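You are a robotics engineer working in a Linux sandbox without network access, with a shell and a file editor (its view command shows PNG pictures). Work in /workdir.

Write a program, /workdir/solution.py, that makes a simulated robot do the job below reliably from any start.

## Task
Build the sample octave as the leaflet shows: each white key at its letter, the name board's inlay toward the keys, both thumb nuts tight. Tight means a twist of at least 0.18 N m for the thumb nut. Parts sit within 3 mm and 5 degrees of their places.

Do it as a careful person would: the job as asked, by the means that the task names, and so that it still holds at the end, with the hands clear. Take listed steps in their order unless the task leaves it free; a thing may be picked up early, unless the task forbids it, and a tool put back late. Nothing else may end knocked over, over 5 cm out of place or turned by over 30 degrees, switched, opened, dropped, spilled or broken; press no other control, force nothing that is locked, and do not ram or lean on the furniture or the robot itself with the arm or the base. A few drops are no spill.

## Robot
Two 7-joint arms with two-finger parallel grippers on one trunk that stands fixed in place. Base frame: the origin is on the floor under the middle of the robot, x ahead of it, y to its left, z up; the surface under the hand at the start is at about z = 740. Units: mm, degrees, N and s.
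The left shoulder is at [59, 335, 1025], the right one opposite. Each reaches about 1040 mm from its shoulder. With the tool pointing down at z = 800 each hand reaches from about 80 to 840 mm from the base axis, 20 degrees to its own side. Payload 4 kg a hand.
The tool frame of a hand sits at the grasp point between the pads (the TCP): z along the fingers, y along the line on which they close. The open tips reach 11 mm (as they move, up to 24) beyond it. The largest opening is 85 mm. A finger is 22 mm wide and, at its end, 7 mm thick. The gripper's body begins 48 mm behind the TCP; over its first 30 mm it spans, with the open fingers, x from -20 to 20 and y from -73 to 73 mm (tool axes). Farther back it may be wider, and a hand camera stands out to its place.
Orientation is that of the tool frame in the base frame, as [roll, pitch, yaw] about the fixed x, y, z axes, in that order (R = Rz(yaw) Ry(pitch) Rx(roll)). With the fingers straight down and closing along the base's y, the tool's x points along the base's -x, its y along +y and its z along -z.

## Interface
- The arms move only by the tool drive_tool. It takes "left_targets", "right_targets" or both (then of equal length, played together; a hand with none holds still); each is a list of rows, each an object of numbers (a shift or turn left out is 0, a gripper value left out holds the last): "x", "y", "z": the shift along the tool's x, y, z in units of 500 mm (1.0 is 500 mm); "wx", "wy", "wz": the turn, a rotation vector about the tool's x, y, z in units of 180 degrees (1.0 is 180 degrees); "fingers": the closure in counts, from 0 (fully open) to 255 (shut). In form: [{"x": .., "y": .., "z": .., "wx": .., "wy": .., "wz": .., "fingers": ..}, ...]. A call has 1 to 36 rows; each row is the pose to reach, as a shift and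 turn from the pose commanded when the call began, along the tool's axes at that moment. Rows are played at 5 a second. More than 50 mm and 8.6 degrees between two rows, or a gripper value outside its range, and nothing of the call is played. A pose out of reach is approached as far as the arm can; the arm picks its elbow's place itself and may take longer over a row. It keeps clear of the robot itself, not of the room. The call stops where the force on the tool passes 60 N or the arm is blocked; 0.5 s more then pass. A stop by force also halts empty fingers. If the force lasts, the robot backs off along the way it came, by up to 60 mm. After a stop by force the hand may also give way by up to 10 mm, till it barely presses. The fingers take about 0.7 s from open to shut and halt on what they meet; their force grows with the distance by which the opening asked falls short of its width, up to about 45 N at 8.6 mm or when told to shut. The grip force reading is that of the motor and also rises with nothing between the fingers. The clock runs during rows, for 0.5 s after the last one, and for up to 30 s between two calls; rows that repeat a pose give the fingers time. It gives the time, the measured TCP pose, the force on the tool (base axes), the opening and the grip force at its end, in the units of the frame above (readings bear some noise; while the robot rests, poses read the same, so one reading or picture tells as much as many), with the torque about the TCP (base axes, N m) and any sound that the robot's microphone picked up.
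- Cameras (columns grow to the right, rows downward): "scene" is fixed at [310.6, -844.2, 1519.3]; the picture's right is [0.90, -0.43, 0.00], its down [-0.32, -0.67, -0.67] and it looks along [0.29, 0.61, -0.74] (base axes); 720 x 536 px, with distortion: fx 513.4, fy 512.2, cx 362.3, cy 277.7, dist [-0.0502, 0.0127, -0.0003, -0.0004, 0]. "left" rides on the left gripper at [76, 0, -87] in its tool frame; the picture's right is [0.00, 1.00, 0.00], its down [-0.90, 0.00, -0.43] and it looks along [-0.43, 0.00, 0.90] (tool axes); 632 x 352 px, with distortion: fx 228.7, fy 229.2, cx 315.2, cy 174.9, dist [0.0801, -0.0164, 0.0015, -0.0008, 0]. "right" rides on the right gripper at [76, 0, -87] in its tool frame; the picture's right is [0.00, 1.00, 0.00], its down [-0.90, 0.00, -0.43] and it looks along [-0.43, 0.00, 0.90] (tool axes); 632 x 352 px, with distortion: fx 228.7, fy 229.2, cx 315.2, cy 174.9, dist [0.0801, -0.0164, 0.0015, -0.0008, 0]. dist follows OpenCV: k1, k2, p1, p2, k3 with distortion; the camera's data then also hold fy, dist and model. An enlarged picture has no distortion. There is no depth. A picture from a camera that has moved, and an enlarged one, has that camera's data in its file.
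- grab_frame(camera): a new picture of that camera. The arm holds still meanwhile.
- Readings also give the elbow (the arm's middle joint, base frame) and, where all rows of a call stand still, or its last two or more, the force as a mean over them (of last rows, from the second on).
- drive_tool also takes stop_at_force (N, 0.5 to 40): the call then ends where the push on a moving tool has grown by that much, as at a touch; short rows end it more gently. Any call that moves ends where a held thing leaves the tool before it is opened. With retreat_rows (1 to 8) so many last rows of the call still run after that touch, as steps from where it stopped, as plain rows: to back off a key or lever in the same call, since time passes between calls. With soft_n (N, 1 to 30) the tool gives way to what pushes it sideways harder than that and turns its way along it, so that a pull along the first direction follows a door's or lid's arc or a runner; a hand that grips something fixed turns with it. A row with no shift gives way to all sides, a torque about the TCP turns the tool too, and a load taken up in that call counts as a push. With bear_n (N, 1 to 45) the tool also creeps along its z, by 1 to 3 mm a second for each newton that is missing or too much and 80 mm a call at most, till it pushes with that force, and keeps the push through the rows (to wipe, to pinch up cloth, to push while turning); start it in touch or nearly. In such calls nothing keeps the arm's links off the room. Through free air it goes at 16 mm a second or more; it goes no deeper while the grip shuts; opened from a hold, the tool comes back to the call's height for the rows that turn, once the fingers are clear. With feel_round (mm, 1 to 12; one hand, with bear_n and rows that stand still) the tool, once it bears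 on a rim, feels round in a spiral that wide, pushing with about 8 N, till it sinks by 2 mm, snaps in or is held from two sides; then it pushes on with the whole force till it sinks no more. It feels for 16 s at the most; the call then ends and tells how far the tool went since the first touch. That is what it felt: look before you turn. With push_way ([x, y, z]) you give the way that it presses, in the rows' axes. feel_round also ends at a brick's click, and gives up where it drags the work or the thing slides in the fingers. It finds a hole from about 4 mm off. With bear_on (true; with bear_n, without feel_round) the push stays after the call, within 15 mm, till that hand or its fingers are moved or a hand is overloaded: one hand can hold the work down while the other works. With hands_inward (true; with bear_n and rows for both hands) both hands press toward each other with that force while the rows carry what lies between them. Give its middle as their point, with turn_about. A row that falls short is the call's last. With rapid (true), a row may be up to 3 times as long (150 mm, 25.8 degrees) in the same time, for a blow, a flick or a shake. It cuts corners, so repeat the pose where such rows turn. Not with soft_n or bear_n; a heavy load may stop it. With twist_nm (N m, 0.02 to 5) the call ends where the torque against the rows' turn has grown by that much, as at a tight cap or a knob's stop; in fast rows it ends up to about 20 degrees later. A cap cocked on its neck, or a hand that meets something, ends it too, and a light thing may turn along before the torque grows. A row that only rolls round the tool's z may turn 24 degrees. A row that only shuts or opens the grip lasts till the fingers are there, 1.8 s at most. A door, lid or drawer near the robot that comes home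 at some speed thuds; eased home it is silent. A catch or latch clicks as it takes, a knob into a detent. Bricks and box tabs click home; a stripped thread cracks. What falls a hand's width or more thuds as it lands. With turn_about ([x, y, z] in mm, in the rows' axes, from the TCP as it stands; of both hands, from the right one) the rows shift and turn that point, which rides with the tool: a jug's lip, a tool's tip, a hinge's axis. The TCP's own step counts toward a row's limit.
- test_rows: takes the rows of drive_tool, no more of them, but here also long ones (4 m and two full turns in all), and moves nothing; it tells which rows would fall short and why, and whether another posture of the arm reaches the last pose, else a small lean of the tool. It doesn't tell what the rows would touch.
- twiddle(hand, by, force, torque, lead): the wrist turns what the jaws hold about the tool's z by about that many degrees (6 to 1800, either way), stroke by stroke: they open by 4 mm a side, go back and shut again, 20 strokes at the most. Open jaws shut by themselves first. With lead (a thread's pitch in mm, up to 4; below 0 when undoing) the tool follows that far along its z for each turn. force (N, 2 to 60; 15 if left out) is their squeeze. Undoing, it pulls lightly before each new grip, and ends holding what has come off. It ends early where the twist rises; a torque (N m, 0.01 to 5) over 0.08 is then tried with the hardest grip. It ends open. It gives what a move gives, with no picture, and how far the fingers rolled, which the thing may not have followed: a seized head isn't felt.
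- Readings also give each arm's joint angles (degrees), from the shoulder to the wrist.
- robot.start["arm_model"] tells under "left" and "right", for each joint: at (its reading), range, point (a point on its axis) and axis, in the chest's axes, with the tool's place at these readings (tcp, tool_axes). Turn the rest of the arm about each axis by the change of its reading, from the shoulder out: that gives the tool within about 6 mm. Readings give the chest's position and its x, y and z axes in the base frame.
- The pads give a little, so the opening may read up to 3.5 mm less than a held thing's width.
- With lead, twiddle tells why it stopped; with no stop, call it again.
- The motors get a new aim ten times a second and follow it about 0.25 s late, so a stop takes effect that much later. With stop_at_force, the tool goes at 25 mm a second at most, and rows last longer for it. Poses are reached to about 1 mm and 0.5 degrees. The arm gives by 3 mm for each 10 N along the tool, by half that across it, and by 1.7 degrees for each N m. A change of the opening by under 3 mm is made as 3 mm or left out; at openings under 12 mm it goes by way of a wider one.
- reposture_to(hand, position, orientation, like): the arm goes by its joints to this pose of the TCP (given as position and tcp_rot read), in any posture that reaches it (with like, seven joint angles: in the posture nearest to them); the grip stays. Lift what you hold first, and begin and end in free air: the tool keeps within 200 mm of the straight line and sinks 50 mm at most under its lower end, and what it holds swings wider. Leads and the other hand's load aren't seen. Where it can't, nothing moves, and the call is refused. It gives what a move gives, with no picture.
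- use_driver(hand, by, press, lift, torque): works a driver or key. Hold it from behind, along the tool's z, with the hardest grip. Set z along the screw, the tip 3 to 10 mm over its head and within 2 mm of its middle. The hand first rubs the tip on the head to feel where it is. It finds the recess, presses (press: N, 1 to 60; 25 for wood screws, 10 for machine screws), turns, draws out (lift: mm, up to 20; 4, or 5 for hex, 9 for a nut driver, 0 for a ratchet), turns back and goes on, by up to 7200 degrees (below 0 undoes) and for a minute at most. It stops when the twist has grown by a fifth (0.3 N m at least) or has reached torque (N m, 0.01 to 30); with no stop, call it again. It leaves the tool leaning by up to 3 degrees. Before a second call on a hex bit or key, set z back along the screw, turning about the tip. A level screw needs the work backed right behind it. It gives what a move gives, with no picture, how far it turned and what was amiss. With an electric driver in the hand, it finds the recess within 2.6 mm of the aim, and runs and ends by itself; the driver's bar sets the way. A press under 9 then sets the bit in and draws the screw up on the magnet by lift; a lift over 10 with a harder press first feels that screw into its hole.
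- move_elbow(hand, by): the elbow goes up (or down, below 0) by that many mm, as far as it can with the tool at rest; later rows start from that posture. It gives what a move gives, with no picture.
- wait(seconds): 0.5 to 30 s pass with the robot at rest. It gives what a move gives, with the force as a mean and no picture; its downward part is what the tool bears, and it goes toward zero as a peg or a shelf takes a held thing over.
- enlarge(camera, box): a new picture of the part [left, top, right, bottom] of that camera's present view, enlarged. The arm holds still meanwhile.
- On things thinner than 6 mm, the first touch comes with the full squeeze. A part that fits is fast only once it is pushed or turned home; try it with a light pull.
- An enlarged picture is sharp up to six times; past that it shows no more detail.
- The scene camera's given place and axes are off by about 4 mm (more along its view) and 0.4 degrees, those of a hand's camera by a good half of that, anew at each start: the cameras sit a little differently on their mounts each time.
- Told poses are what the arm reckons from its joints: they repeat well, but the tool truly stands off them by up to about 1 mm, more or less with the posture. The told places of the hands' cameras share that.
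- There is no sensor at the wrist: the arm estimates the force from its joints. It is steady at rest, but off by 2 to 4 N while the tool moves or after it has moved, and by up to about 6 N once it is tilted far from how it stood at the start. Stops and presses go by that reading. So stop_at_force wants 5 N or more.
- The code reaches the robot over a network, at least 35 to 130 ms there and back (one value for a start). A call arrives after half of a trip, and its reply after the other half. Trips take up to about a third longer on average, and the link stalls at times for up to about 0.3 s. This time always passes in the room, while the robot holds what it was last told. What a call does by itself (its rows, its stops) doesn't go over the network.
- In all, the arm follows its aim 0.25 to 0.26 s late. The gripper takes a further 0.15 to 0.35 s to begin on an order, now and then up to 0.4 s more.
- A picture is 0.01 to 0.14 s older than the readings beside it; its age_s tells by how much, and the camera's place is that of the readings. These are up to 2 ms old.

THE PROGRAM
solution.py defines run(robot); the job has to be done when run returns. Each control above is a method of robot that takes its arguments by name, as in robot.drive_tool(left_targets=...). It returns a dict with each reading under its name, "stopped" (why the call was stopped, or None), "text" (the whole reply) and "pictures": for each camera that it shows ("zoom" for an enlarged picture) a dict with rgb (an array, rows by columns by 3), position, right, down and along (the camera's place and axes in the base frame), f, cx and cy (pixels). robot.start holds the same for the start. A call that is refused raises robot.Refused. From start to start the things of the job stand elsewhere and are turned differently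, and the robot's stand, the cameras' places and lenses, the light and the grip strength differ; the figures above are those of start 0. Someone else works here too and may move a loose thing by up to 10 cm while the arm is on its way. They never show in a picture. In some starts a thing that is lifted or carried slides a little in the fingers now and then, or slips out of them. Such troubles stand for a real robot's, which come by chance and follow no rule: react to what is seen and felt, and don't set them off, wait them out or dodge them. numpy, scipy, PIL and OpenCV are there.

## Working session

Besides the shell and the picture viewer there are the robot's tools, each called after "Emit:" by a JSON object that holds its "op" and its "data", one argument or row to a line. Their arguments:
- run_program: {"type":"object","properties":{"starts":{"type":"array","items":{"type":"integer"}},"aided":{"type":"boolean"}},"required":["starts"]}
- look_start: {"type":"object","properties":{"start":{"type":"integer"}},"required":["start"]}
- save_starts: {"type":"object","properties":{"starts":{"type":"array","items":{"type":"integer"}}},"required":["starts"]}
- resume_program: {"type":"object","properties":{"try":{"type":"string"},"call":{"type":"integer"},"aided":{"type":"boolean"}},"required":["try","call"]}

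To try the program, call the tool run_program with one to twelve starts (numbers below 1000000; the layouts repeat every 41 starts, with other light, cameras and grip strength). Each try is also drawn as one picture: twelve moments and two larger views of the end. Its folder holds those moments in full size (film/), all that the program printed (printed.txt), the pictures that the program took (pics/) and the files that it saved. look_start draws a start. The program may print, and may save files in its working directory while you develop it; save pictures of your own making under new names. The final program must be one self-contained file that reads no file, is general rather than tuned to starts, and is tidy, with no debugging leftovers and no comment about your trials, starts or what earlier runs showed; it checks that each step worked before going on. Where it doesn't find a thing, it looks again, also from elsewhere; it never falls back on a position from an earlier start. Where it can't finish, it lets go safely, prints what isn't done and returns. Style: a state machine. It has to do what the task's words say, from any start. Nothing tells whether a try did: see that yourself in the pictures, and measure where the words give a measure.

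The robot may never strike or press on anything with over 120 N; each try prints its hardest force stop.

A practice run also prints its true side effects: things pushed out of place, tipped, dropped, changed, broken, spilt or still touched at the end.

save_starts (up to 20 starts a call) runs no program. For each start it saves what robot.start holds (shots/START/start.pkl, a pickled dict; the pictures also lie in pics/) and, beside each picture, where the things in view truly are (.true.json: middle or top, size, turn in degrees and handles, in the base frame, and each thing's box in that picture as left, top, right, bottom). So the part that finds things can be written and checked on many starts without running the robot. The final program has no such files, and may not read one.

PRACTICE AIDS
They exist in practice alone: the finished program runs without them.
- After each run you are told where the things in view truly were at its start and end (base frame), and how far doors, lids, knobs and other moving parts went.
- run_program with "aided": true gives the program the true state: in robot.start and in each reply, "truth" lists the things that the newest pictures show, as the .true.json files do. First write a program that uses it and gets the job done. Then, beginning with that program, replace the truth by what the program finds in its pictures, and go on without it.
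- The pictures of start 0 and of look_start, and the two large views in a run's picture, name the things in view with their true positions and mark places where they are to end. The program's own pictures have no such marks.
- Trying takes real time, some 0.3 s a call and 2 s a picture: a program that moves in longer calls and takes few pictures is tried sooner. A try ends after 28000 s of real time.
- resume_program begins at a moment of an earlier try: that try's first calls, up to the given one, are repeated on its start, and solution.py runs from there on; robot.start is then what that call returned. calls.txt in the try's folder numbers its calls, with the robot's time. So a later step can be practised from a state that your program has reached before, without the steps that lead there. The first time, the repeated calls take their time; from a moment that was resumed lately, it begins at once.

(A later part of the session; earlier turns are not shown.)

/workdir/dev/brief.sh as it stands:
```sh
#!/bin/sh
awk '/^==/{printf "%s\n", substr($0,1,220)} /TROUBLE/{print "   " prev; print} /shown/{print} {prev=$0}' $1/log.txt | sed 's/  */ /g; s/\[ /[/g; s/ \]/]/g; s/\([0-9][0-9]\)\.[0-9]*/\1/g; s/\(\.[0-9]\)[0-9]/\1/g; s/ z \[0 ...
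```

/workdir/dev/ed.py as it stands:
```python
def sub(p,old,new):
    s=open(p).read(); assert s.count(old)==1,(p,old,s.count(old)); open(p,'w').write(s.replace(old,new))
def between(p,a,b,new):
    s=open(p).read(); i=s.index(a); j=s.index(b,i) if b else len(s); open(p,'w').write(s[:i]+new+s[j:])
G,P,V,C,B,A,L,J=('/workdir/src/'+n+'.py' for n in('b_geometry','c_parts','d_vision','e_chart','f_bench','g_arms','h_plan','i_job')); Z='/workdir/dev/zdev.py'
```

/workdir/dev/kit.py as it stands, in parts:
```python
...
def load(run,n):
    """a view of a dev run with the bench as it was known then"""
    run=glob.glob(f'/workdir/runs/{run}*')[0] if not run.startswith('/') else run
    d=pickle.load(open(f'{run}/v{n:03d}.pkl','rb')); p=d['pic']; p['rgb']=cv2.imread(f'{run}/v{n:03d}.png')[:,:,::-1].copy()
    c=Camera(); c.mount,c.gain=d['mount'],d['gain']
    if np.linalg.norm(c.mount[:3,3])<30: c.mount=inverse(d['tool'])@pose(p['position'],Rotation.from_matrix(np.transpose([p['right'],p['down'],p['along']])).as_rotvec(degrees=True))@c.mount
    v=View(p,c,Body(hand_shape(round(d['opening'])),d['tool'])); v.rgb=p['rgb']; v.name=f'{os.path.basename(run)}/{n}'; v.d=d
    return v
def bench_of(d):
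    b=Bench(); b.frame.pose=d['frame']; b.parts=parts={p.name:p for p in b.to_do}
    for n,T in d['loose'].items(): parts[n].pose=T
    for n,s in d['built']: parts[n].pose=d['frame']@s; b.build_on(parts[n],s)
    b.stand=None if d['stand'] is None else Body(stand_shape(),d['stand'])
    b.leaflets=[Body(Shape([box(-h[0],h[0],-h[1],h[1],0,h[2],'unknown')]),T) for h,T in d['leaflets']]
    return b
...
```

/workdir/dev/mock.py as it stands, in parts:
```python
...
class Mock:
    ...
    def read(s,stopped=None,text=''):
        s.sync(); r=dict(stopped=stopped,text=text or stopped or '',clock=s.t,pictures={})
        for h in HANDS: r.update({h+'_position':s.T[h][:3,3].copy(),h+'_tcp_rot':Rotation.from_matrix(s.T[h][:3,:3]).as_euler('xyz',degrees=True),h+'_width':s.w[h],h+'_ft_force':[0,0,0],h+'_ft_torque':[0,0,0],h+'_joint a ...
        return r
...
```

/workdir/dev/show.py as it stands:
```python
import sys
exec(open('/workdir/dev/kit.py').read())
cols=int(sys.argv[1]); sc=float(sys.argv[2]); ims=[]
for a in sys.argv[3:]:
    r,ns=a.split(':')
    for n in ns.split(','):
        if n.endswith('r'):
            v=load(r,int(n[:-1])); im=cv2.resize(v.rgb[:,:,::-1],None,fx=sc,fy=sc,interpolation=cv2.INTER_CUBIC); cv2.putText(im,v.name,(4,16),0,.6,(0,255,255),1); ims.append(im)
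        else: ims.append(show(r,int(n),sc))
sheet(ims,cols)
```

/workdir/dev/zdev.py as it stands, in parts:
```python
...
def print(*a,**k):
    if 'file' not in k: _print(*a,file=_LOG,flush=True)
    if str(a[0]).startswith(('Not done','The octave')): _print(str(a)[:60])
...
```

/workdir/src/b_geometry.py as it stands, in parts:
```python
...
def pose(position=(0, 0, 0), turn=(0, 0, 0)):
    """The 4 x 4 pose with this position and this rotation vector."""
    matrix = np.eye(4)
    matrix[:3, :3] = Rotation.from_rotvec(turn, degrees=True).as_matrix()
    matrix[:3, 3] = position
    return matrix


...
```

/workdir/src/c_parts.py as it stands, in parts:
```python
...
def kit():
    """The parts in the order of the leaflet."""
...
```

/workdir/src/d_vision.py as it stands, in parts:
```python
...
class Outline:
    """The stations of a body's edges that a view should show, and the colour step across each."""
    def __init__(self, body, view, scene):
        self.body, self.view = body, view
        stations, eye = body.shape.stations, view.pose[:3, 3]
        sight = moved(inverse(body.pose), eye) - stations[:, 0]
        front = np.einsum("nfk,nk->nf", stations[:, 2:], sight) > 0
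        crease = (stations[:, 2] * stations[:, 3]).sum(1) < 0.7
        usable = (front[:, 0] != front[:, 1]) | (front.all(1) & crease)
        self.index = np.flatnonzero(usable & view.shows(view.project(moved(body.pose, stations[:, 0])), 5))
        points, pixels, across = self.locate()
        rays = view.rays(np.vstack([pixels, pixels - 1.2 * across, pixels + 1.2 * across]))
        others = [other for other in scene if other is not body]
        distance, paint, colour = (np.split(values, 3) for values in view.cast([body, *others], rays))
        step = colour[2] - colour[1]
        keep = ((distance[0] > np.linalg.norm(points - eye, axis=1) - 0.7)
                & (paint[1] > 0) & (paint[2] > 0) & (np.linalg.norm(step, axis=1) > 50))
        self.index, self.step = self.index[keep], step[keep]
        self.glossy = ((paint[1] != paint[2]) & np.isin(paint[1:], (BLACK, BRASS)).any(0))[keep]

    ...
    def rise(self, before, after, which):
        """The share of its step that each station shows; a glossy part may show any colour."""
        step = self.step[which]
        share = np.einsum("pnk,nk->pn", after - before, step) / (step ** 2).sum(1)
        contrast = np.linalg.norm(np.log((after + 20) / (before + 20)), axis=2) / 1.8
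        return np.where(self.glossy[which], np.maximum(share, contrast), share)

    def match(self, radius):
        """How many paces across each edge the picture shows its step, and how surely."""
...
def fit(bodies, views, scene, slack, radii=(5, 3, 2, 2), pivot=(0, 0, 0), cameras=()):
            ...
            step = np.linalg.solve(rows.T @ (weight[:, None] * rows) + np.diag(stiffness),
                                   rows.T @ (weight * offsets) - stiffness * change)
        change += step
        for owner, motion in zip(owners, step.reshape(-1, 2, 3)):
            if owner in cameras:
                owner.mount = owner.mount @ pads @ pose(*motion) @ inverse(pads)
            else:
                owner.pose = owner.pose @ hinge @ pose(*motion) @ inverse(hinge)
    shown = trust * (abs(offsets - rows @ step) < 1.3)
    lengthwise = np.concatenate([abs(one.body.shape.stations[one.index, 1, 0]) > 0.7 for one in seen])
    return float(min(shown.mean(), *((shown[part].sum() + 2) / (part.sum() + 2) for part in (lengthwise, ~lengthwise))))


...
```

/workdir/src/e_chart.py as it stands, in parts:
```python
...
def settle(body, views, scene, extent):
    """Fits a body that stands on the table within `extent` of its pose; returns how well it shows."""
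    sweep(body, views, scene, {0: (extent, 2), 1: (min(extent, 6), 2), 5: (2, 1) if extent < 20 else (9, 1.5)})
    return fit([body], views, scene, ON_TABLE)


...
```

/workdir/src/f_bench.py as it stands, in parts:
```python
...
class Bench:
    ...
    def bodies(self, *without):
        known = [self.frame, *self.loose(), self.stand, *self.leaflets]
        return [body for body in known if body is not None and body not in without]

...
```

Emit:
{"op": "run_program", "data": {
  "starts": [54,50,45]
}}

```text
start 54: the program ran to its end; ended at 1530 s after 688 calls; force stops 0; side effects: none; picture: runs/021_start54/film.png
truly, at the start (base frame, mm): sample key frame middle [705.0, -134.0, 783.0], turned -90.0 degrees; natural key middle [686.0, 137.0, 755.0], turned -90.0 degrees; sharp key middle [693.0, 84.0, 759.0], turned -91.0 degrees; natural key middle [592.0, -290.0, 755.0], turned -89.0 degrees; sharp key middle [716.0, -332.0, 759.0], turned -90.0 degrees; natural key middle [674.0, -520.0, 755.0], turned -93.0 degrees; natural key middle [739.0, -422.0, 755.0], turned -92.0 degrees; sharp key middle [754.0, 199.0, 759.0], turned -92.0 degrees; natural key middle [620.0, 29.0, 755.0], turned -92.0 degrees; sharp key middle [716.0, -467.0, 759.0], turned -90.0 degrees; natural key middle [671.0, 243.0, 755.0], turned -89.0 degrees; sharp key middle [704.0, 293.0, 759.0], turned -93.0 degrees; natural key middle [690.0, -372.0, 755.0], turned -90.0 degrees; bass key block middle [570.0, 349.0, 784.0], turned -90.0 degrees; treble key block middle [909.0, -598.0, 784.0], turned -1.0 degrees; key slip middle [662.0, 405.0, 757.0], turned 2.0 degrees
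truly, at the end (base frame, mm): sample key frame middle [465.0, -134.0, 783.0], turned -90.0 degrees; natural key middle [463.0, -63.0, 791.0], turned -90.0 degrees; sharp key middle [488.0, -142.0, 795.0], turned -90.0 degrees; natural key middle [463.0, -86.0, 791.0], turned -90.0 degrees; sharp key middle [488.0, -169.0, 795.0], turned -90.0 degrees; natural key middle [463.0, -110.0, 791.0], turned -90.0 degrees; natural key middle [463.0, -134.0, 791.0], turned -90.0 degrees; sharp key middle [488.0, -72.0, 795.0], turned -90.0 degrees; natural key middle [463.0, -157.0, 791.0], turned -89.0 degrees; sharp key middle [488.0, -101.0, 795.0], turned -90.0 degrees; natural key middle [463.0, -181.0, 791.0], turned -90.0 degrees; sharp key middle [488.0, -196.0, 795.0], turned -90.0 degrees; natural key middle [463.0, -204.0, 791.0], turned -90.0 degrees; bass key block middle [384.0, -31.0, 800.0], turned -89.0 degrees; treble key block middle [385.0, -237.0, 800.0], turned -90.0 degrees; key slip middle [288.0, -135.0, 773.0], turned -90.0 degrees
('The octave is built.',)

start 50: the program ran to its end; ended at 1143 s after 397 calls; force stops 0; side effects: none; picture: runs/021_start50/film.png
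truly, at the start (base frame, mm): sample key frame middle [648.0, -172.0, 783.0], turned -88.0 degrees; natural key middle [666.0, 101.0, 755.0], turned -89.0 degrees; sharp key middle [666.0, 52.0, 759.0], turned -90.0 degrees; natural key middle [634.0, -340.0, 755.0], turned -87.0 degrees; sharp key middle [666.0, -382.0, 759.0], turned -90.0 degrees; natural key middle [625.0, -563.0, 755.0], turned -88.0 degrees; natural key middle [665.0, -475.0, 755.0], turned -92.0 degrees; sharp key middle [666.0, 142.0, 759.0], turned -90.0 degrees; natural key middle [566.0, 10.0, 755.0], turned -91.0 degrees; sharp key middle [672.0, -518.0, 759.0], turned -89.0 degrees; natural key middle [687.0, 189.0, 755.0], turned -91.0 degrees; sharp key middle [606.0, 240.0, 759.0], turned -86.0 degrees; natural key middle [640.0, -422.0, 755.0], turned -90.0 degrees; bass key block middle [562.0, 293.0, 784.0], turned -90.0 degrees; treble key block middle [454.0, -636.0, 784.0], turned 80.0 degrees; key slip middle [751.0, 352.0, 757.0], turned 171.0 degrees
truly, at the end (base frame, mm): sample key frame middle [398.0, -172.0, 783.0], turned -88.0 degrees; natural key middle [394.0, -101.0, 791.0], turned -88.0 degrees; sharp key middle [423.0, -206.0, 795.0], turned -88.0 degrees; natural key middle [395.0, -125.0, 791.0], turned -88.0 degrees; sharp key middle [420.0, -110.0, 795.0], turned -88.0 degrees; natural key middle [396.0, -148.0, 791.0], turned -88.0 degrees; natural key middle [396.0, -172.0, 791.0], turned -88.0 degrees; sharp key middle [424.0, -234.0, 795.0], turned -88.0 degrees; natural key middle [397.0, -195.0, 791.0], turned -88.0 degrees; sharp key middle [421.0, -138.0, 795.0], turned -88.0 degrees; natural key middle [398.0, -219.0, 791.0], turned -88.0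 degrees; sharp key middle [422.0, -179.0, 795.0], turned -88.0 degrees; natural key middle [399.0, -243.0, 791.0], turned -88.0 degrees; bass key block middle [315.0, -72.0, 800.0], turned -88.0 degrees; treble key block middle [321.0, -277.0, 800.0], turned -88.0 degrees; key slip middle [221.0, -177.0, 773.0], turned 92.0 degrees
('The octave is built.',)

start 45: the program ran to its end; ended at 1369 s after 567 calls; force stops 0; side effects: none; picture: runs/021_start45/film.png
truly, at the start (base frame, mm): sample key frame middle [644.0, -155.0, 783.0], turned -90.0 degrees; natural key middle [691.0, 107.0, 755.0], turned -89.0 degrees; sharp key middle [676.0, 62.0, 759.0], turned -94.0 degrees; natural key middle [531.0, -329.0, 755.0], turned -86.0 degrees; sharp key middle [666.0, -382.0, 759.0], turned -90.0 degrees; natural key middle [660.0, -560.0, 755.0], turned -90.0 degrees; natural key middle [659.0, -468.0, 755.0], turned -92.0 degrees; sharp key middle [674.0, 155.0, 759.0], turned -90.0 degrees; natural key middle [620.0, 8.0, 755.0], turned -87.0 degrees; sharp key middle [625.0, -513.0, 759.0], turned -89.0 degrees; natural key middle [695.0, 200.0, 755.0], turned -94.0 degrees; sharp key middle [656.0, 251.0, 759.0], turned -90.0 degrees; natural key middle [640.0, -422.0, 755.0], turned -90.0 degrees; bass key block middle [554.0, 297.0, 784.0], turned -89.0 degrees; treble key block middle [547.0, -623.0, 784.0], turned -79.0 degrees; key slip middle [503.0, 365.0, 757.0], turned -5.0 degrees
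truly, at the end (base frame, mm): sample key frame middle [438.0, -154.0, 783.0], turned -90.0 degrees; natural key middle [436.0, -84.0, 791.0], turned -90.0 degrees; sharp key middle [461.0, -93.0, 795.0], turned -90.0 degrees; natural key middle [435.0, -107.0, 791.0], turned -90.0 degrees; sharp key middle [461.0, -190.0, 795.0], turned -90.0 degrees; natural key middle [436.0, -131.0, 791.0], turned -90.0 degrees; natural key middle [435.0, -154.0, 791.0], turned -90.0 degrees; sharp key middle [461.0, -163.0, 795.0], turned -90.0 degrees; natural key middle [435.0, -178.0, 791.0], turned -90.0 degrees; sharp key middle [461.0, -217.0, 795.0], turned -90.0 degrees; natural key middle [435.0, -201.0, 791.0], turned -90.0 degrees; sharp key middle [461.0, -122.0, 795.0], turned -90.0 degrees; natural key middle [435.0, -225.0, 791.0], turned -90.0 degrees; bass key block middle [358.0, -51.0, 800.0], turned -90.0 degrees; treble key block middle [357.0, -257.0, 800.0], turned -90.0 degrees; key slip middle [261.0, -154.0, 773.0], turned -90.0 degrees
('The octave is built.',)
```

View /workdir/runs/021_start54/film.png

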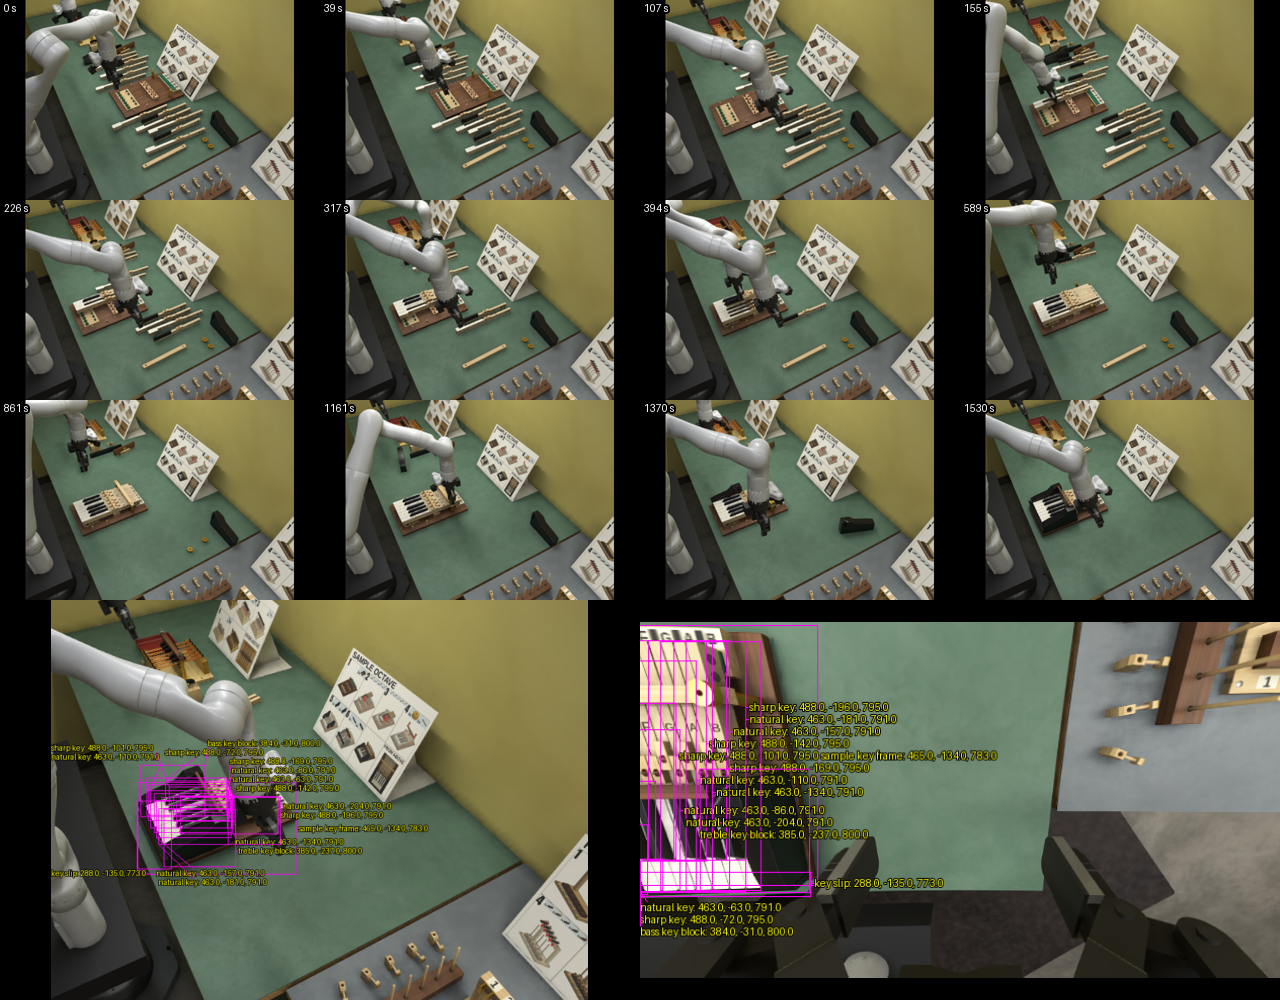

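```bash
cd /workdir; cp solution.py /tmp/good_021.py; for r in runs/021*; do echo $r; grep -c "^survey" $r/log.txt; grep -B1 TROUBLE $r/log.txt | cut -c1-150; grep "shown" $r/log.txt | sed 's/  */ /g; s/ shown //' | awk '{printf "%s; ", $0} END{print ""}' | sed 's/\(\.[0-9]\)[0-9]/\1/g; s/\[ /[/g; s/ \]/]/g'; grep -i "sound" $r/log.txt | cut -c1-120; done; grep -m1 keys runs/021_start45/log.txt
```

```text
runs/021_start45
4
   fit v120 2 q 0.44 [ 0.28 -0.03  0.    0.    0.    0.14]
  TROUBLE the fingers did not close on the name board
--
   fit v154 2 q 0.44 [ 0.12 -0.04  0.    0.    0.    0.17]
  TROUBLE the fingers did not close on the name board
--
   fit v188 2 q 0.45 [ 0.27 -0.36  0.    0.    0.    0.04]
  TROUBLE the fingers did not close on the name board
key C [0.4 0.0 2.0 -0.0 -0.0 -0.0]; key D [-0.7 0.0 1.9 0.0 0.1 -0.0]; key E [0.1 -0.1 2.5 0.1 -0.1 0.0]; sharp 1 [-0.5 -0.0 1.3 0.0 -0.3 0.0]; sharp 2 [-0.2 -0.1 2.0 0.2 -0.8 -0.0]; key F [-0.4 -0.1 2.0 0.0 -0.1 0.0]; key G [-0.3 -0.0 2.1 0.1 0.0 -0.0]; key A [-0.3 -0.1 1.3 0.2 0.5 0.0]; key B [0.2 -0.1 2.0 0.1 0.0 0.0]; sharp 3 [0.0 -0.0 1.8 0.1 -0.2 -0.]; sharp 4 [0.3 0.0 2.7 -0.0 -1.0 -0.0]; sharp 5 [0.0 -0.0 1.8 0.0 -0.4 0.0]; stop rail [0.1 0.1 1.5 -0.1 -0.3 -0.]; left thumb nut [-0.4 -0.1 2.1 0.1 2.0 0.]; right thumb nut [0.0 -0.0 3.2 0.0 2.5 -0.]; bass key block [0.7 0.0 1.1 0.0 0.1 0.0]; treble key block [1.6 -0.1 0.0 0.1 0.3 0.0]; key slip [0.0 -0.0 -0.4 0.1 -0.0 -0.0]; name board [0.0 0.0 -0.1 -0.0 -0.3 -0.]; 
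runs/021_start50
1
key C [0.2 -0.0 2.0 -0.0 0.1 0.0]; key D [-0.0 -0.0 2.6 -0.0 -0.2 0.0]; key E [-0.2 -0.0 2.4 0.0 -0.0 0.0]; sharp 1 [-0.1 0.0 1.9 -0.0 -0.9 -0.0]; sharp 2 [-0.1 0. 2.2 -0.0 -0.8 0.]; key F [-0.6 -0.0 1.5 0.0 0.1 -0.0]; key G [-0.2 -0.0 2.6 0.1 -0. -0.0]; key A [0.4 -0.0 1.7 0.0 0.2 0.0]; key B [0.0 -0.0 1.2 0.1 0.2 0.]; sharp 3 [0.1 0.0 2.3 -0.0 -0.2 -0.0]; sharp 4 [0.2 0.0 3.2 0.0 -1.1 -0.0]; sharp 5 [-0.2 0.0 2.1 -0.1 -0.4 -0.0]; stop rail [-0.0 0.1 1.1 -0.1 -0.5 0.]; left thumb nut [-0.4 0.0 1.6 -0.0 2.0 -0.]; right thumb nut [0.2 -0.2 5.3 0.1 -4.5 -0.]; bass key block [0.6 -0.0 0.9 -0.0 0.3 0.0]; treble key block [1.0 -0.0 -0.2 0.0 0.2 0.0]; key slip [0.0 0.0 3.2 -0.1 -1.5 -0.]; name board [0.2 -0.1 0.5 0.0 0.4 0.]; 
runs/021_start54
6
   fit v084 6 q 0.42 [-0.04 -0.01 -0.   -0.   -0.    0.17]
  TROUBLE the bass key block is not where it was
--
   fit v117 6 q 0.40 [-0.14  0.08 -0.   -0.   -0.    0.09]
  TROUBLE the bass key block is not where it was
--
   call 353 drive_tool stopped in row 7 (left hand): the held thing left the tool; the commanded pose is now the 
  TROUBLE stopped in row 7 (left hand): the held thing left the tool; the commanded pose is now the measured one
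--
   call 457 drive_tool stopped in row 4 (right hand): the held thing left the tool; the commanded pose is now the
  TROUBLE stopped in row 4 (right hand): the held thing left the tool; the commanded pose is now the measured one
key C [0.1 0. 1.5 -0.0 0.1 0.]; key D [0.0 0.0 2.1 -0.0 0.0 -0.0]; key E [-0.2 -0. 2.2 0.0 -0. -0.0]; sharp 1 [-0.0 -0.0 1. 0.0 -0.4 -0.0]; sharp 2 [-0.4 0. 2.1 -0.0 -0.4 0.0]; key F [-0.5 0.0 1.7 0.0 0.0 -0.0]; key G [0.0 -0.0 1.7 0.0 -0.2 -0.]; key A [-0.7 -0.0 0.6 0.1 0.7 0.0]; key B [-0.0 -0.0 1.9 0.0 -0.1 0.0]; sharp 3 [-0.1 -0.0 1.9 0.0 -0.2 0.0]; sharp 4 [-0.1 0.0 2.2 -0.0 -0.6 0.]; sharp 5 [-0.0 -0. 2.0 -0.0 -0.4 0.]; stop rail [-0.1 -0.0 0.6 0.1 0.6 -0.]; left thumb nut [-0.4 -0.0 1.0 0.0 1.8 0.]; right thumb nut [-0.3 -0.0 2.3 0.0 3.3 -0.]; bass key block [0.1 -0.1 0.5 -0.0 0.7 0.0]; treble key block [1.1 -0.1 -0.0 0.2 -0.2 0.0]; key slip [0.0 0.0 0.0 -0.0 0.1 0.]; name board [-0.2 -0.0 -1.5 -0.0 0.2 0.]; 
   keys ['stopped', 'text', 'clock', 'chest position', 'chest axes', 'pictures', 'arm_model', '1.04 times; it has an f, cx and cy of its own', '1.80 times; it has an f, cx and cy of its own', 'fingers rolled', 'strokes']
```

```bash
cd /workdir && l45=$(ls runs/021_start45/v*.png | tail -1 | grep -o '[0-9]*\.png' | tr -d .png | sed 's/^0*//'); l50=$(ls runs/021_start50/v*.png | tail -1 | grep -o '[0-9]*\.png' | tr -d .png| sed 's/^0*//'); l54=$(ls runs/021_start54/v*.png | tail -1 | grep -o '[0-9]*\.png' | tr -d .png| sed 's/^0*//'); python3 dev/show.py 2 1.15 021_start45:${l45}r 021_start50:${l50}r 021_start54:${l54}r,84 021_start45:120,119; dev/brief.sh runs/021_start54 150 | grep -v shown | head -40
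```

```text
== frame right at [536 -134 0.2] grip [188 0. 40] cost 0.0 to [296 -134 0.2] table 0
== key C left at [698 141 0.2] grip [-42 0. 28] cost 0.0 to [474 -58 0.2] seat 0
== key D right at [605 -290 0.5] grip [-65 0. 28] z [0.1 0. -0.9] cost 5.7 to [475 -86 0.5] seat 0
== key E right at [686 -524 -3.2] grip [-42 0. 28] cost 0.0 to [475 -115 0.1] seat 0
== sharp 1 left at [759 199 -2.0] grip [-62 0. 50] cost 0.0 to [493 -72 0.1] seat 3
== sharp 2 right at [720 -466 -0.0] grip [-62 0. 50] cost 0.0 to [493 -100 0.5] seat 3
== key F right at [751 -417 -2.4] grip [-42 0. 41] cost 3.1 to [475 -128 0.2] seat 9.2
== key G right at [633 30 -1.8] grip [-90 0. 28] cost 6.0 to [475 -156 0.1] seat 0
== key A left at [683 241 0.8] grip [-42 0. 28] cost 0.0 to [475 -183 0.2] seat 0
== key B right at [702 -376 0.0] grip [-42 0. 28] cost 0.0 to [475 -209 0.3] seat 0
== sharp 3 left at [698 83 -0.6] grip [-62 0. 50] cost 0.0 to [493 -142 0.0] seat 3
== sharp 4 right at [720 -331 -0.1] grip [-62 0. 50] cost 0.0 to [493 -168 0.3] seat 3
== bass key block left at [569 349 -0.4] grip [22 0. 65] cost 0.0 to [460 360 89] table 0
 fit v084 6 q 0.4 [-0.0 -0.0 -0. -0. -0. 0.1]
 TROUBLE the bass key block is not where it was
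== bass key block left at [569 349 -0.3] grip [22 0. 65] cost 0.0 to [460 360 89] table 0
 fit v117 6 q 0.4 [-0.1 0.0 -0. -0. -0. 0.0]
 TROUBLE the bass key block is not where it was
== bass key block left at [569 349 -0.3] grip [22 0. 65] cost 0.0 to [460 360 89] table 0
 call 353 drive_tool stopped in row 7 (left hand): the held thing left the tool; the commanded pose is now the 
 TROUBLE stopped in row 7 (left hand): the held thing left the tool; the commanded pose is now the measured one
== sharp 5 left at [708 292 -2.9] grip [-62 0. 50] cost 0.0 to [493 -195 0.2] seat 3
== stop rail right at [577 -571 -178] grip [-25 0. 26] flip True cost 3.0 to [567 -133 -89] seat 0
== left thumb nut right at [799 -633 -6.1] grip [-0.2 0.2 28] z [0.2 -0.2 -0.9] cost 8.0 to [700 -600 -6.1] table 0
== left thumb nut right at [700 -600 -6.1] grip [0. 0. 26] cost 0.0 to [567 -30 0.1] seat 0
 call 457 drive_tool stopped in row 4 (right hand): the held thing left the tool; the commanded pose is now the
 TROUBLE stopped in row 4 (right hand): the held thing left the tool; the commanded pose is now the measured one
== left thumb nut right at [701 -600 -6.0] grip [0. 0. 26] cost 0.0 to [566 -30 0.2] seat 0
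== right thumb nut right at [798 -588 -6.2] grip [-0.0 0. 27] z [0.2 0. -0.9] cost 5.3 to [740 -520 -6.2] table 0
== right thumb nut right at [740 -520 -6.2] grip [0. 0. 26] cost 0.0 to [568 -235 0.2] seat 0
== bass key block left at [472 352 76] grip [22 0. 65] cost 0.0 to [384 -31 0.0] seat 3
== treble key block right at [908 -598 88] grip [76 0. 80] z [-0.6 -0.4 -0.5] flip True cost 30 to [852 -589 123] table 0
== treble key block right at [895 -556 158] grip [-11 -0. 57] z [-0.6 0. -0.7] flip True cost 19 to [740 -560 90] table 0
== treble key block right at [740 -560 90] grip [21 0. 76] z [-0.2 0. -0.9] cost 8.8 to [384 -236 0.3] seat 0
== key slip left at [661 404 2.1] grip [30 0. 50] cost 0.0 to [287 -133 -90] seat 10
== name board left at [781 350 -167] grip [-14 -0. 46] z [-0.1 0. -0.9] flip True cost 5.7 to [453 -133 90] seat 0
```

View /tmp/m.png

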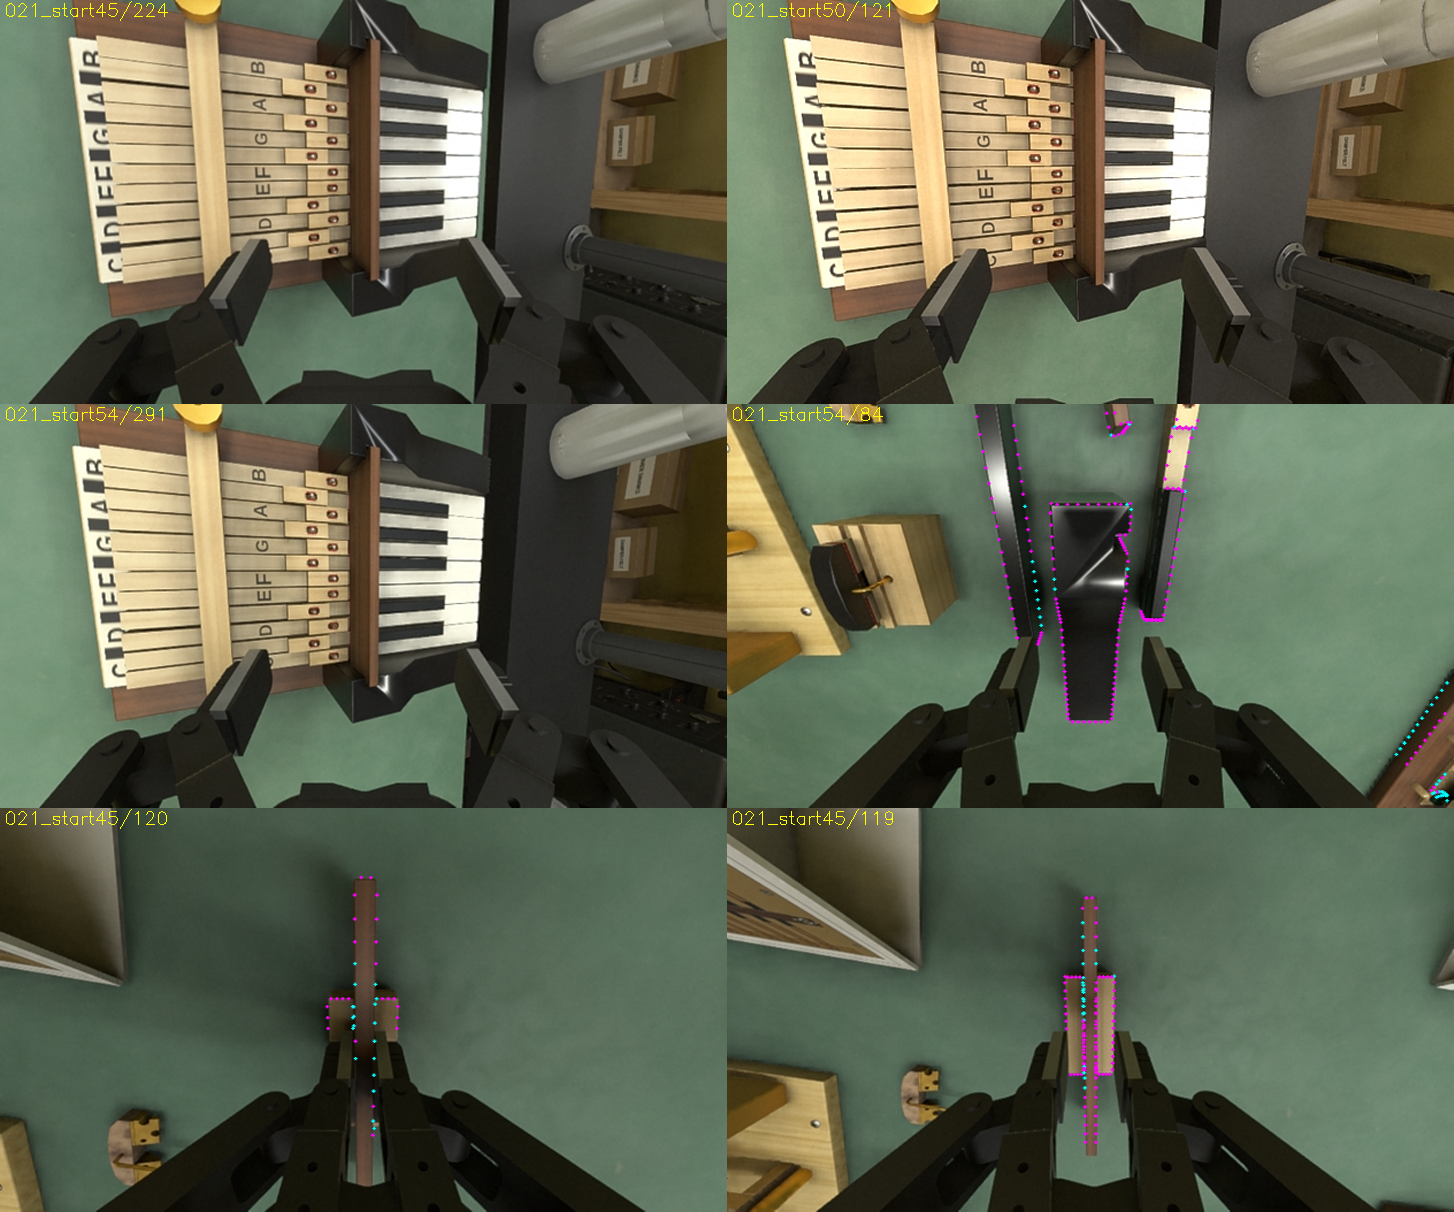

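```bash
cd /workdir && cat > /tmp/t.py <<'E'
exec(open('/workdir/dev/kit.py').read())
for run,n,name in (('021_start54',84,'bass key block'),('021_start45',120,'name board'),('021_start45',119,'name board')):
    v=load(run,n); b=bench_of(v.d['state']); p=b.parts[name]; q=settle(p,[v],b.bodies(),2)
    o=Outline(p,v,b.bodies()); off,sure=o.match(2); L=abs(p.shape.stations[o.index,1,0])>.7
    print(name,q,len(off)); print(' L',sure[L].round(1)); print(' C',sure[~L].round(1),off[~L].round(1))
E
python3 /tmp/t.py; for r in runs/021*; do grep -A1 "^approach" $r/log.txt | grep -o "q [0-9.]*" | cut -c3- | sort -n | head -6 | tr '\n' ' '; echo -n " | "; grep -A4 "^grip" $r/log.txt | grep "fit" | grep -o "q [0-9.]*" | cut -c3- | sort -n | head -6 | tr '\n' ' '; echo -n " | like "; grep like $r/log.txt | grep -o "q [0-9.]*" | cut -c3- | sort -n | head -4 | tr '\n' ' '; echo -n " | all "; grep "fit v" $r/log.txt | awk '$3>20' | grep -o "q [0-9.]*" | cut -c3- | sort -n | head -4 | tr '\n' ' '; echo; done; grep -h " off " runs/021*/log.txt | cut -c1-170
```

```text
bass key block 0.4192159837689893 90
 L [1.  1.  1.  1.  1.  1.  1.  1.  1.  1.  1.  1.  1.  1.  1.  1.  1.  1.  1.  1.  1.  1.  1.  1.  1.  1.  1.  1.  1.  1.  1.  1.  1.  1.  1.  1.  1.  1.  1.  1.  1.  1.
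 1.  1.  1.  1.  1.  1.  1.  1.  1.  0.5 0.4 0.5 0.  1.  1.  1.  0.6 0.4 1.  1.  1. ]
 C [0.  0.  0.  0.  0.  0.  0.  1.  1.  1.  1.  1.  1.  1.  0.7 1.  1.  1.  1.  1.  1.  1.  0.3 1.  1.  1.  0. ] [-0.3 -0.6 -0.6 -0.5 -1.2 -0.5 -0.6 -1.5  0.3  0.3  0.3  0.2  0.2  0.  -0.1  1.4  1.3  1.4  1.5  1.5  1.5  0.9  0.9  0.6  0.1 -1.5 -2.2]
name board 0.43740100504317553 23
 L [0.6 0.5 0.6 0.4 0.1 0.7 0.  1.  0.1 1.  0.  0.  0.  0.3 0.  0.  0.  0.6 0.7 1.  1. ]
 C [1. 1.] [ 0. -0.]
name board 0.5901997165800643 41
 L [0.5 0.4 0.4 0.4 0.2 0.6 0.5 0.6 0.7 0.5 0.4 0.5 0.5 0.7 1.  1.  1.  1.  1.  1.  1.  1.  1.  1.  0.9 0.8 1.  1.  1.  1.  1.  1.  1.  0.9 0.3 0.5 0.8 1.  1. ]
 C [1. 1.] [ 0.  -0.1]
0.58 0.58 0.59 0.62 0.63 0.72  | 0.44 0.44 0.45 0.45 0.62 0.64  | like 0.45 0.48 0.54 0.57  | all 0.68 0.70 0.76 0.77 
0.55 0.62 0.65 0.75 0.75 0.76  | 0.50 0.67 0.68 0.72 0.74 0.77  | like 0.26 0.46 0.49 0.52  | all 0.71 0.73 0.75 0.75 
0.40 0.42 0.66 0.77 0.79 0.84  | 0.51 0.51 0.63 0.64 0.68 0.70  | like 0.41 0.43 0.44 0.44  | all 0.74 0.75 0.77 0.79 
   off 60 right 20 [ 3.31 -0.76  0.71] [-0.4   0.1   0.17] F [6.2, 0.0, -0.1] J [5.5, 42.0, -27.1, 108.0, 31.0, 36.9, 38.1]
   off 62 right 6 [-2.7  1.3 -0.5] [ 0.5 -0.1 -0.1] F [0.5, 0.0, -0.9] J [0.2, 31.6, -35.0, 101.8, 22.0, 53.6, 45.6]
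   off 170 right 19 [-2.11 -0.76 -2.2 ] [ 0.1  0.3 -0.5] F [0.3, -1.2, -0.7] J [13.1, 27.2, -19.1, 113.1, 12.5, 41.4, -39.0]
   off 284 right 17 [ 0.27  2.31 -2.22] [ 0.06 -0.2  -0.14] F [0.5, -0.1, 0.8] J [-12.9, 70.2, 12.4, 30.1, -18.2, 57.3, 15.8]
   off 567 left 18 [ 2.1 -0.8  2.3] [0.01 0.   0.49] F [-0.7, 0.0, 0.6] J [-0.7, 15.8, 35.8, 94.0, -16.3, 65.6, 41.1]
   off 60 right 12 [ 4.28 -0.89  0.71] [-0.5  -0.1   0.26] F [6.7, 0.8, 0.1] J [2.7, 47.7, -25.4, 93.1, 27.1, 45.0, 51.5]
   off 63 right 6 [-3.4  0.7 -0.9] [ 0.7 -0.2  0. ] F [-1.6, 0.7, 1.0] J [-0.5, 26.4, -33.2, 109.4, 18.1, 49.8, 50.0]
   off 80 left 17 [ 1.3  0.9 -3. ] [-0.2  0.   0. ] F [-0.2, -0.7, 0.2] J [-18.7, 14.7, 12.7, 94.0, -9.5, 63.4, 34.4]
   off 229 right 18 [ 2.67 -0.83 -1.96] [-0.4  -0.    0.21] F [-2.9, 0.5, -1.2] J [33.1, 60.6, -4.9, 42.9, 4.7, 76.9, -36.7]
   off 392 left 11 [0.71 0.79 2.89] [-0.    0.04  0.01] F [0.7, 0.5, 4.9] J [51.0, 46.8, -7.7, 73.8, 1.2, 52.9, 31.5]
   off 60 right 12 [ 3.29 -1.01 -0.2 ] [-0.5   0.1   0.21] F [7.9, 0.5, 0.1] J [6.9, 53.6, -24.5, 78.3, 24.9, 52.7, 52.6]
   off 128 left 16 [-2.   0.2 -2.3] [-0.27 -0.1  -0.2 ] F [1.0, -0.8, -0.2] J [-30.3, 14.5, -2.3, 94.0, -4.8, 62.9, 29.9]
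   off 185 left 6 [ 0.7  0.7 -3.1] [ 0.3 -0.5  0. ] F [1.8, 1.0, -0.9] J [52.9, 53.7, -2.1, 55.2, 1.6, 71.5, -55.3]
   off 510 right 18 [ 2.53  2.41 -2.47] [ 0.3  -0.1  -0.52] F [0.8, 1.9, -0.6] J [-23.1, 67.4, -1.1, 31.9, 0.7, 80.8, 17.1]
   off 516 right 22 [-2.26 -1.05  2.66] [ 0.5  -0.   -0.12] F [1.3, 0.1, -2.3] J [30.2, 46.3, -0.4, 70.5, 0.2, 63.1, -32.9]
```

```bash
cd /workdir && cat > /tmp/e.py <<'E'
exec(open('/workdir/dev/ed.py').read())
sub(V,"    shown = trust * (abs(offsets - rows @ step) < 1.3)\n","    shown = trust / (1 + ((offsets - rows @ step) / 1.5) ** 6)\n")
sub(V,"""        self.index, self.step = self.index[keep], step[keep]
""","""        self.index, self.step, self.level = self.index[keep], step[keep], (colour[1] + colour[2]).sum(1)[keep]
""")
sub(V,'''        """The share of its step that each station shows; a glossy part may show any colour."""
        step = self.step[which]
        share = np.einsum("pnk,nk->pn", after - before, step) / (step ** 2).sum(1)
''','''        """The share of its step that each station shows, in a shadow too; gloss may show any colour."""
        step, light = self.step[which], np.clip((before + after).sum(2) / self.level[which], 0.6, 1)
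        share = np.einsum("pnk,nk->pn", after - before, step) / (step ** 2).sum(1) / light
''')
E
cat > dev/fa.py <<'E'
"""true and false rates of the hover and grip checks"""
exec(open('/workdir/dev/kit.py').read())
import re
rng=np.random.default_rng(1); T={};F={}
for run in sorted(glob.glob('/workdir/runs/'+sys.argv[1]+'*')):
    log=open(run+'/log.txt').read()
    for st,ext in(('approach',6),('grip',2)):
        for n in re.findall(r'^%s call \d+ t=\d+ pic (\d+)\n(?:   (?:off|feel|call).*\n)*   fit'%st,log,re.M):
            v=load(run,int(n)+1); b=bench_of(v.d['state']); name=v.d['state']['transfer'][0]; p=b.parts.get(name,b.frame)
            q=settle(p,[v],b.bodies(),ext); T.setdefault((st,p.kind.name),[]).append(q); true=p.pose
            for k in range(5):
                d=rng.uniform(10,60)*rng.choice((-1,1)); a=rng.uniform(0,6.3) if k>2 else 0
                p.pose=true@pose((d*np.cos(a),d*np.sin(a)*(st=='approach'),0)); q=settle(p,[v],b.bodies(),ext)
                if np.linalg.norm((p.pose-true)[:3,3])>3: F.setdefault((st,p.kind.name),[]).append(q)
for k in sorted(T): print(k,len(T[k]),'true',np.sort(T[k])[:4],'false',np.sort(F.get(k,[0]))[-5:])
E
python3 dev/fa.py 021 > /tmp/a.txt; python3 /tmp/e.py; python3 dev/fa.py 021 > /tmp/b.txt; paste -d'\n' /tmp/a.txt /tmp/b.txt
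```

```text
('approach', 'frame') 3 true [0.77 0.78 0.93] false [0.08 0.08 0.08 0.09 0.44]
('approach', 'frame') 3 true [0.8  0.84 0.95] false [0.1  0.11 0.11 0.11 0.5 ]
('approach', 'key block') 14 true [0.4  0.42 0.55 0.62] false [0.39 0.41 0.41 0.43 0.64]
('approach', 'key block') 14 true [0.44 0.5  0.54 0.59] false [0.41 0.44 0.47 0.53 0.65]
('approach', 'key slip') 3 true [0.87 0.89 0.9 ] false [0.42 0.43 0.56 0.58 0.86]
('approach', 'key slip') 3 true [0.93 0.94 0.94] false [0.42 0.5  0.54 0.59 0.95]
('approach', 'name board') 6 true [0.58 0.58 0.59 0.62] false [0.35 0.35 0.5  0.5  0.5 ]
('approach', 'name board') 6 true [0.81 0.82 0.83 0.85] false [0.5  0.5  0.5  0.5  0.53]
('approach', 'sharp') 15 true [0.72 0.75 0.75 0.75] false [0.46 0.46 0.47 0.49 0.57]
('approach', 'sharp') 15 true [0.84 0.86 0.88 0.88] false [0.49 0.5  0.52 0.54 0.57]
('approach', 'stop rail') 3 true [0.9 1.  1. ] false [0.38 0.38 0.44 0.44 0.5 ]
('approach', 'stop rail') 3 true [0.89 0.89 0.98] false [0.37 0.41 0.44 0.44 0.5 ]
('approach', 'thumb nut') 12 true [0.73 0.79 0.79 0.85] false [0.22 0.25 0.31 1.   1.  ]
('approach', 'thumb nut') 12 true [0.85 0.9  0.9  0.9 ] false [0.22 0.24 0.28 1.   1.  ]
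('approach', 'white key') 21 true [0.94 1.   1.   1.  ] false [0.44 0.44 0.45 0.46 0.49]
('approach', 'white key') 21 true [0.94 0.94 0.96 0.96] false [0.43 0.45 0.47 0.51 0.55]
('grip', 'key block') 11 true [0.69 0.71 0.72 0.77] false [0.39 0.4  0.46 0.51 0.57]
('grip', 'key block') 11 true [0.72 0.75 0.77 0.77] false [0.41 0.43 0.44 0.47 0.57]
('grip', 'key slip') 3 true [0.79 0.81 0.86] false [0.8  0.83 0.88 0.9  0.9 ]
('grip', 'key slip') 3 true [0.92 0.93 0.94] false [0.9  0.95 0.95 0.96 0.96]
('grip', 'name board') 6 true [0.44 0.44 0.45 0.45] false [0.45 0.45 0.5  0.5  0.52]
('grip', 'name board') 6 true [0.6  0.61 0.62 0.64] false [0.58 0.59 0.6  0.6  0.61]
('grip', 'sharp') 15 true [0.75 0.75 0.77 0.77] false [0.55 0.57 0.58 0.58 0.65]
('grip', 'sharp') 15 true [0.76 0.8  0.81 0.81] false [0.56 0.57 0.57 0.59 0.65]
('grip', 'stop rail') 3 true [0.87 0.87 0.9 ] false [0.84 0.85 0.86 0.86 0.87]
('grip', 'stop rail') 3 true [0.88 0.89 0.92] false [0.87 0.89 0.89 0.89 0.89]
('grip', 'thumb nut') 12 true [0.51 0.62 0.63 0.64] false [0.26 0.27 0.3  0.3  0.34]
('grip', 'thumb nut') 12 true [0.53 0.65 0.68 0.68] false [0.28 0.28 0.3  0.33 0.37]
('grip', 'white key') 21 true [0.64 0.67 0.68 0.72] false [0.62 0.69 0.69 0.75 0.8 ]
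('grip', 'white key') 21 true [0.73 0.77 0.79 0.8 ] false [0.62 0.72 0.75 0.77 0.86]
```

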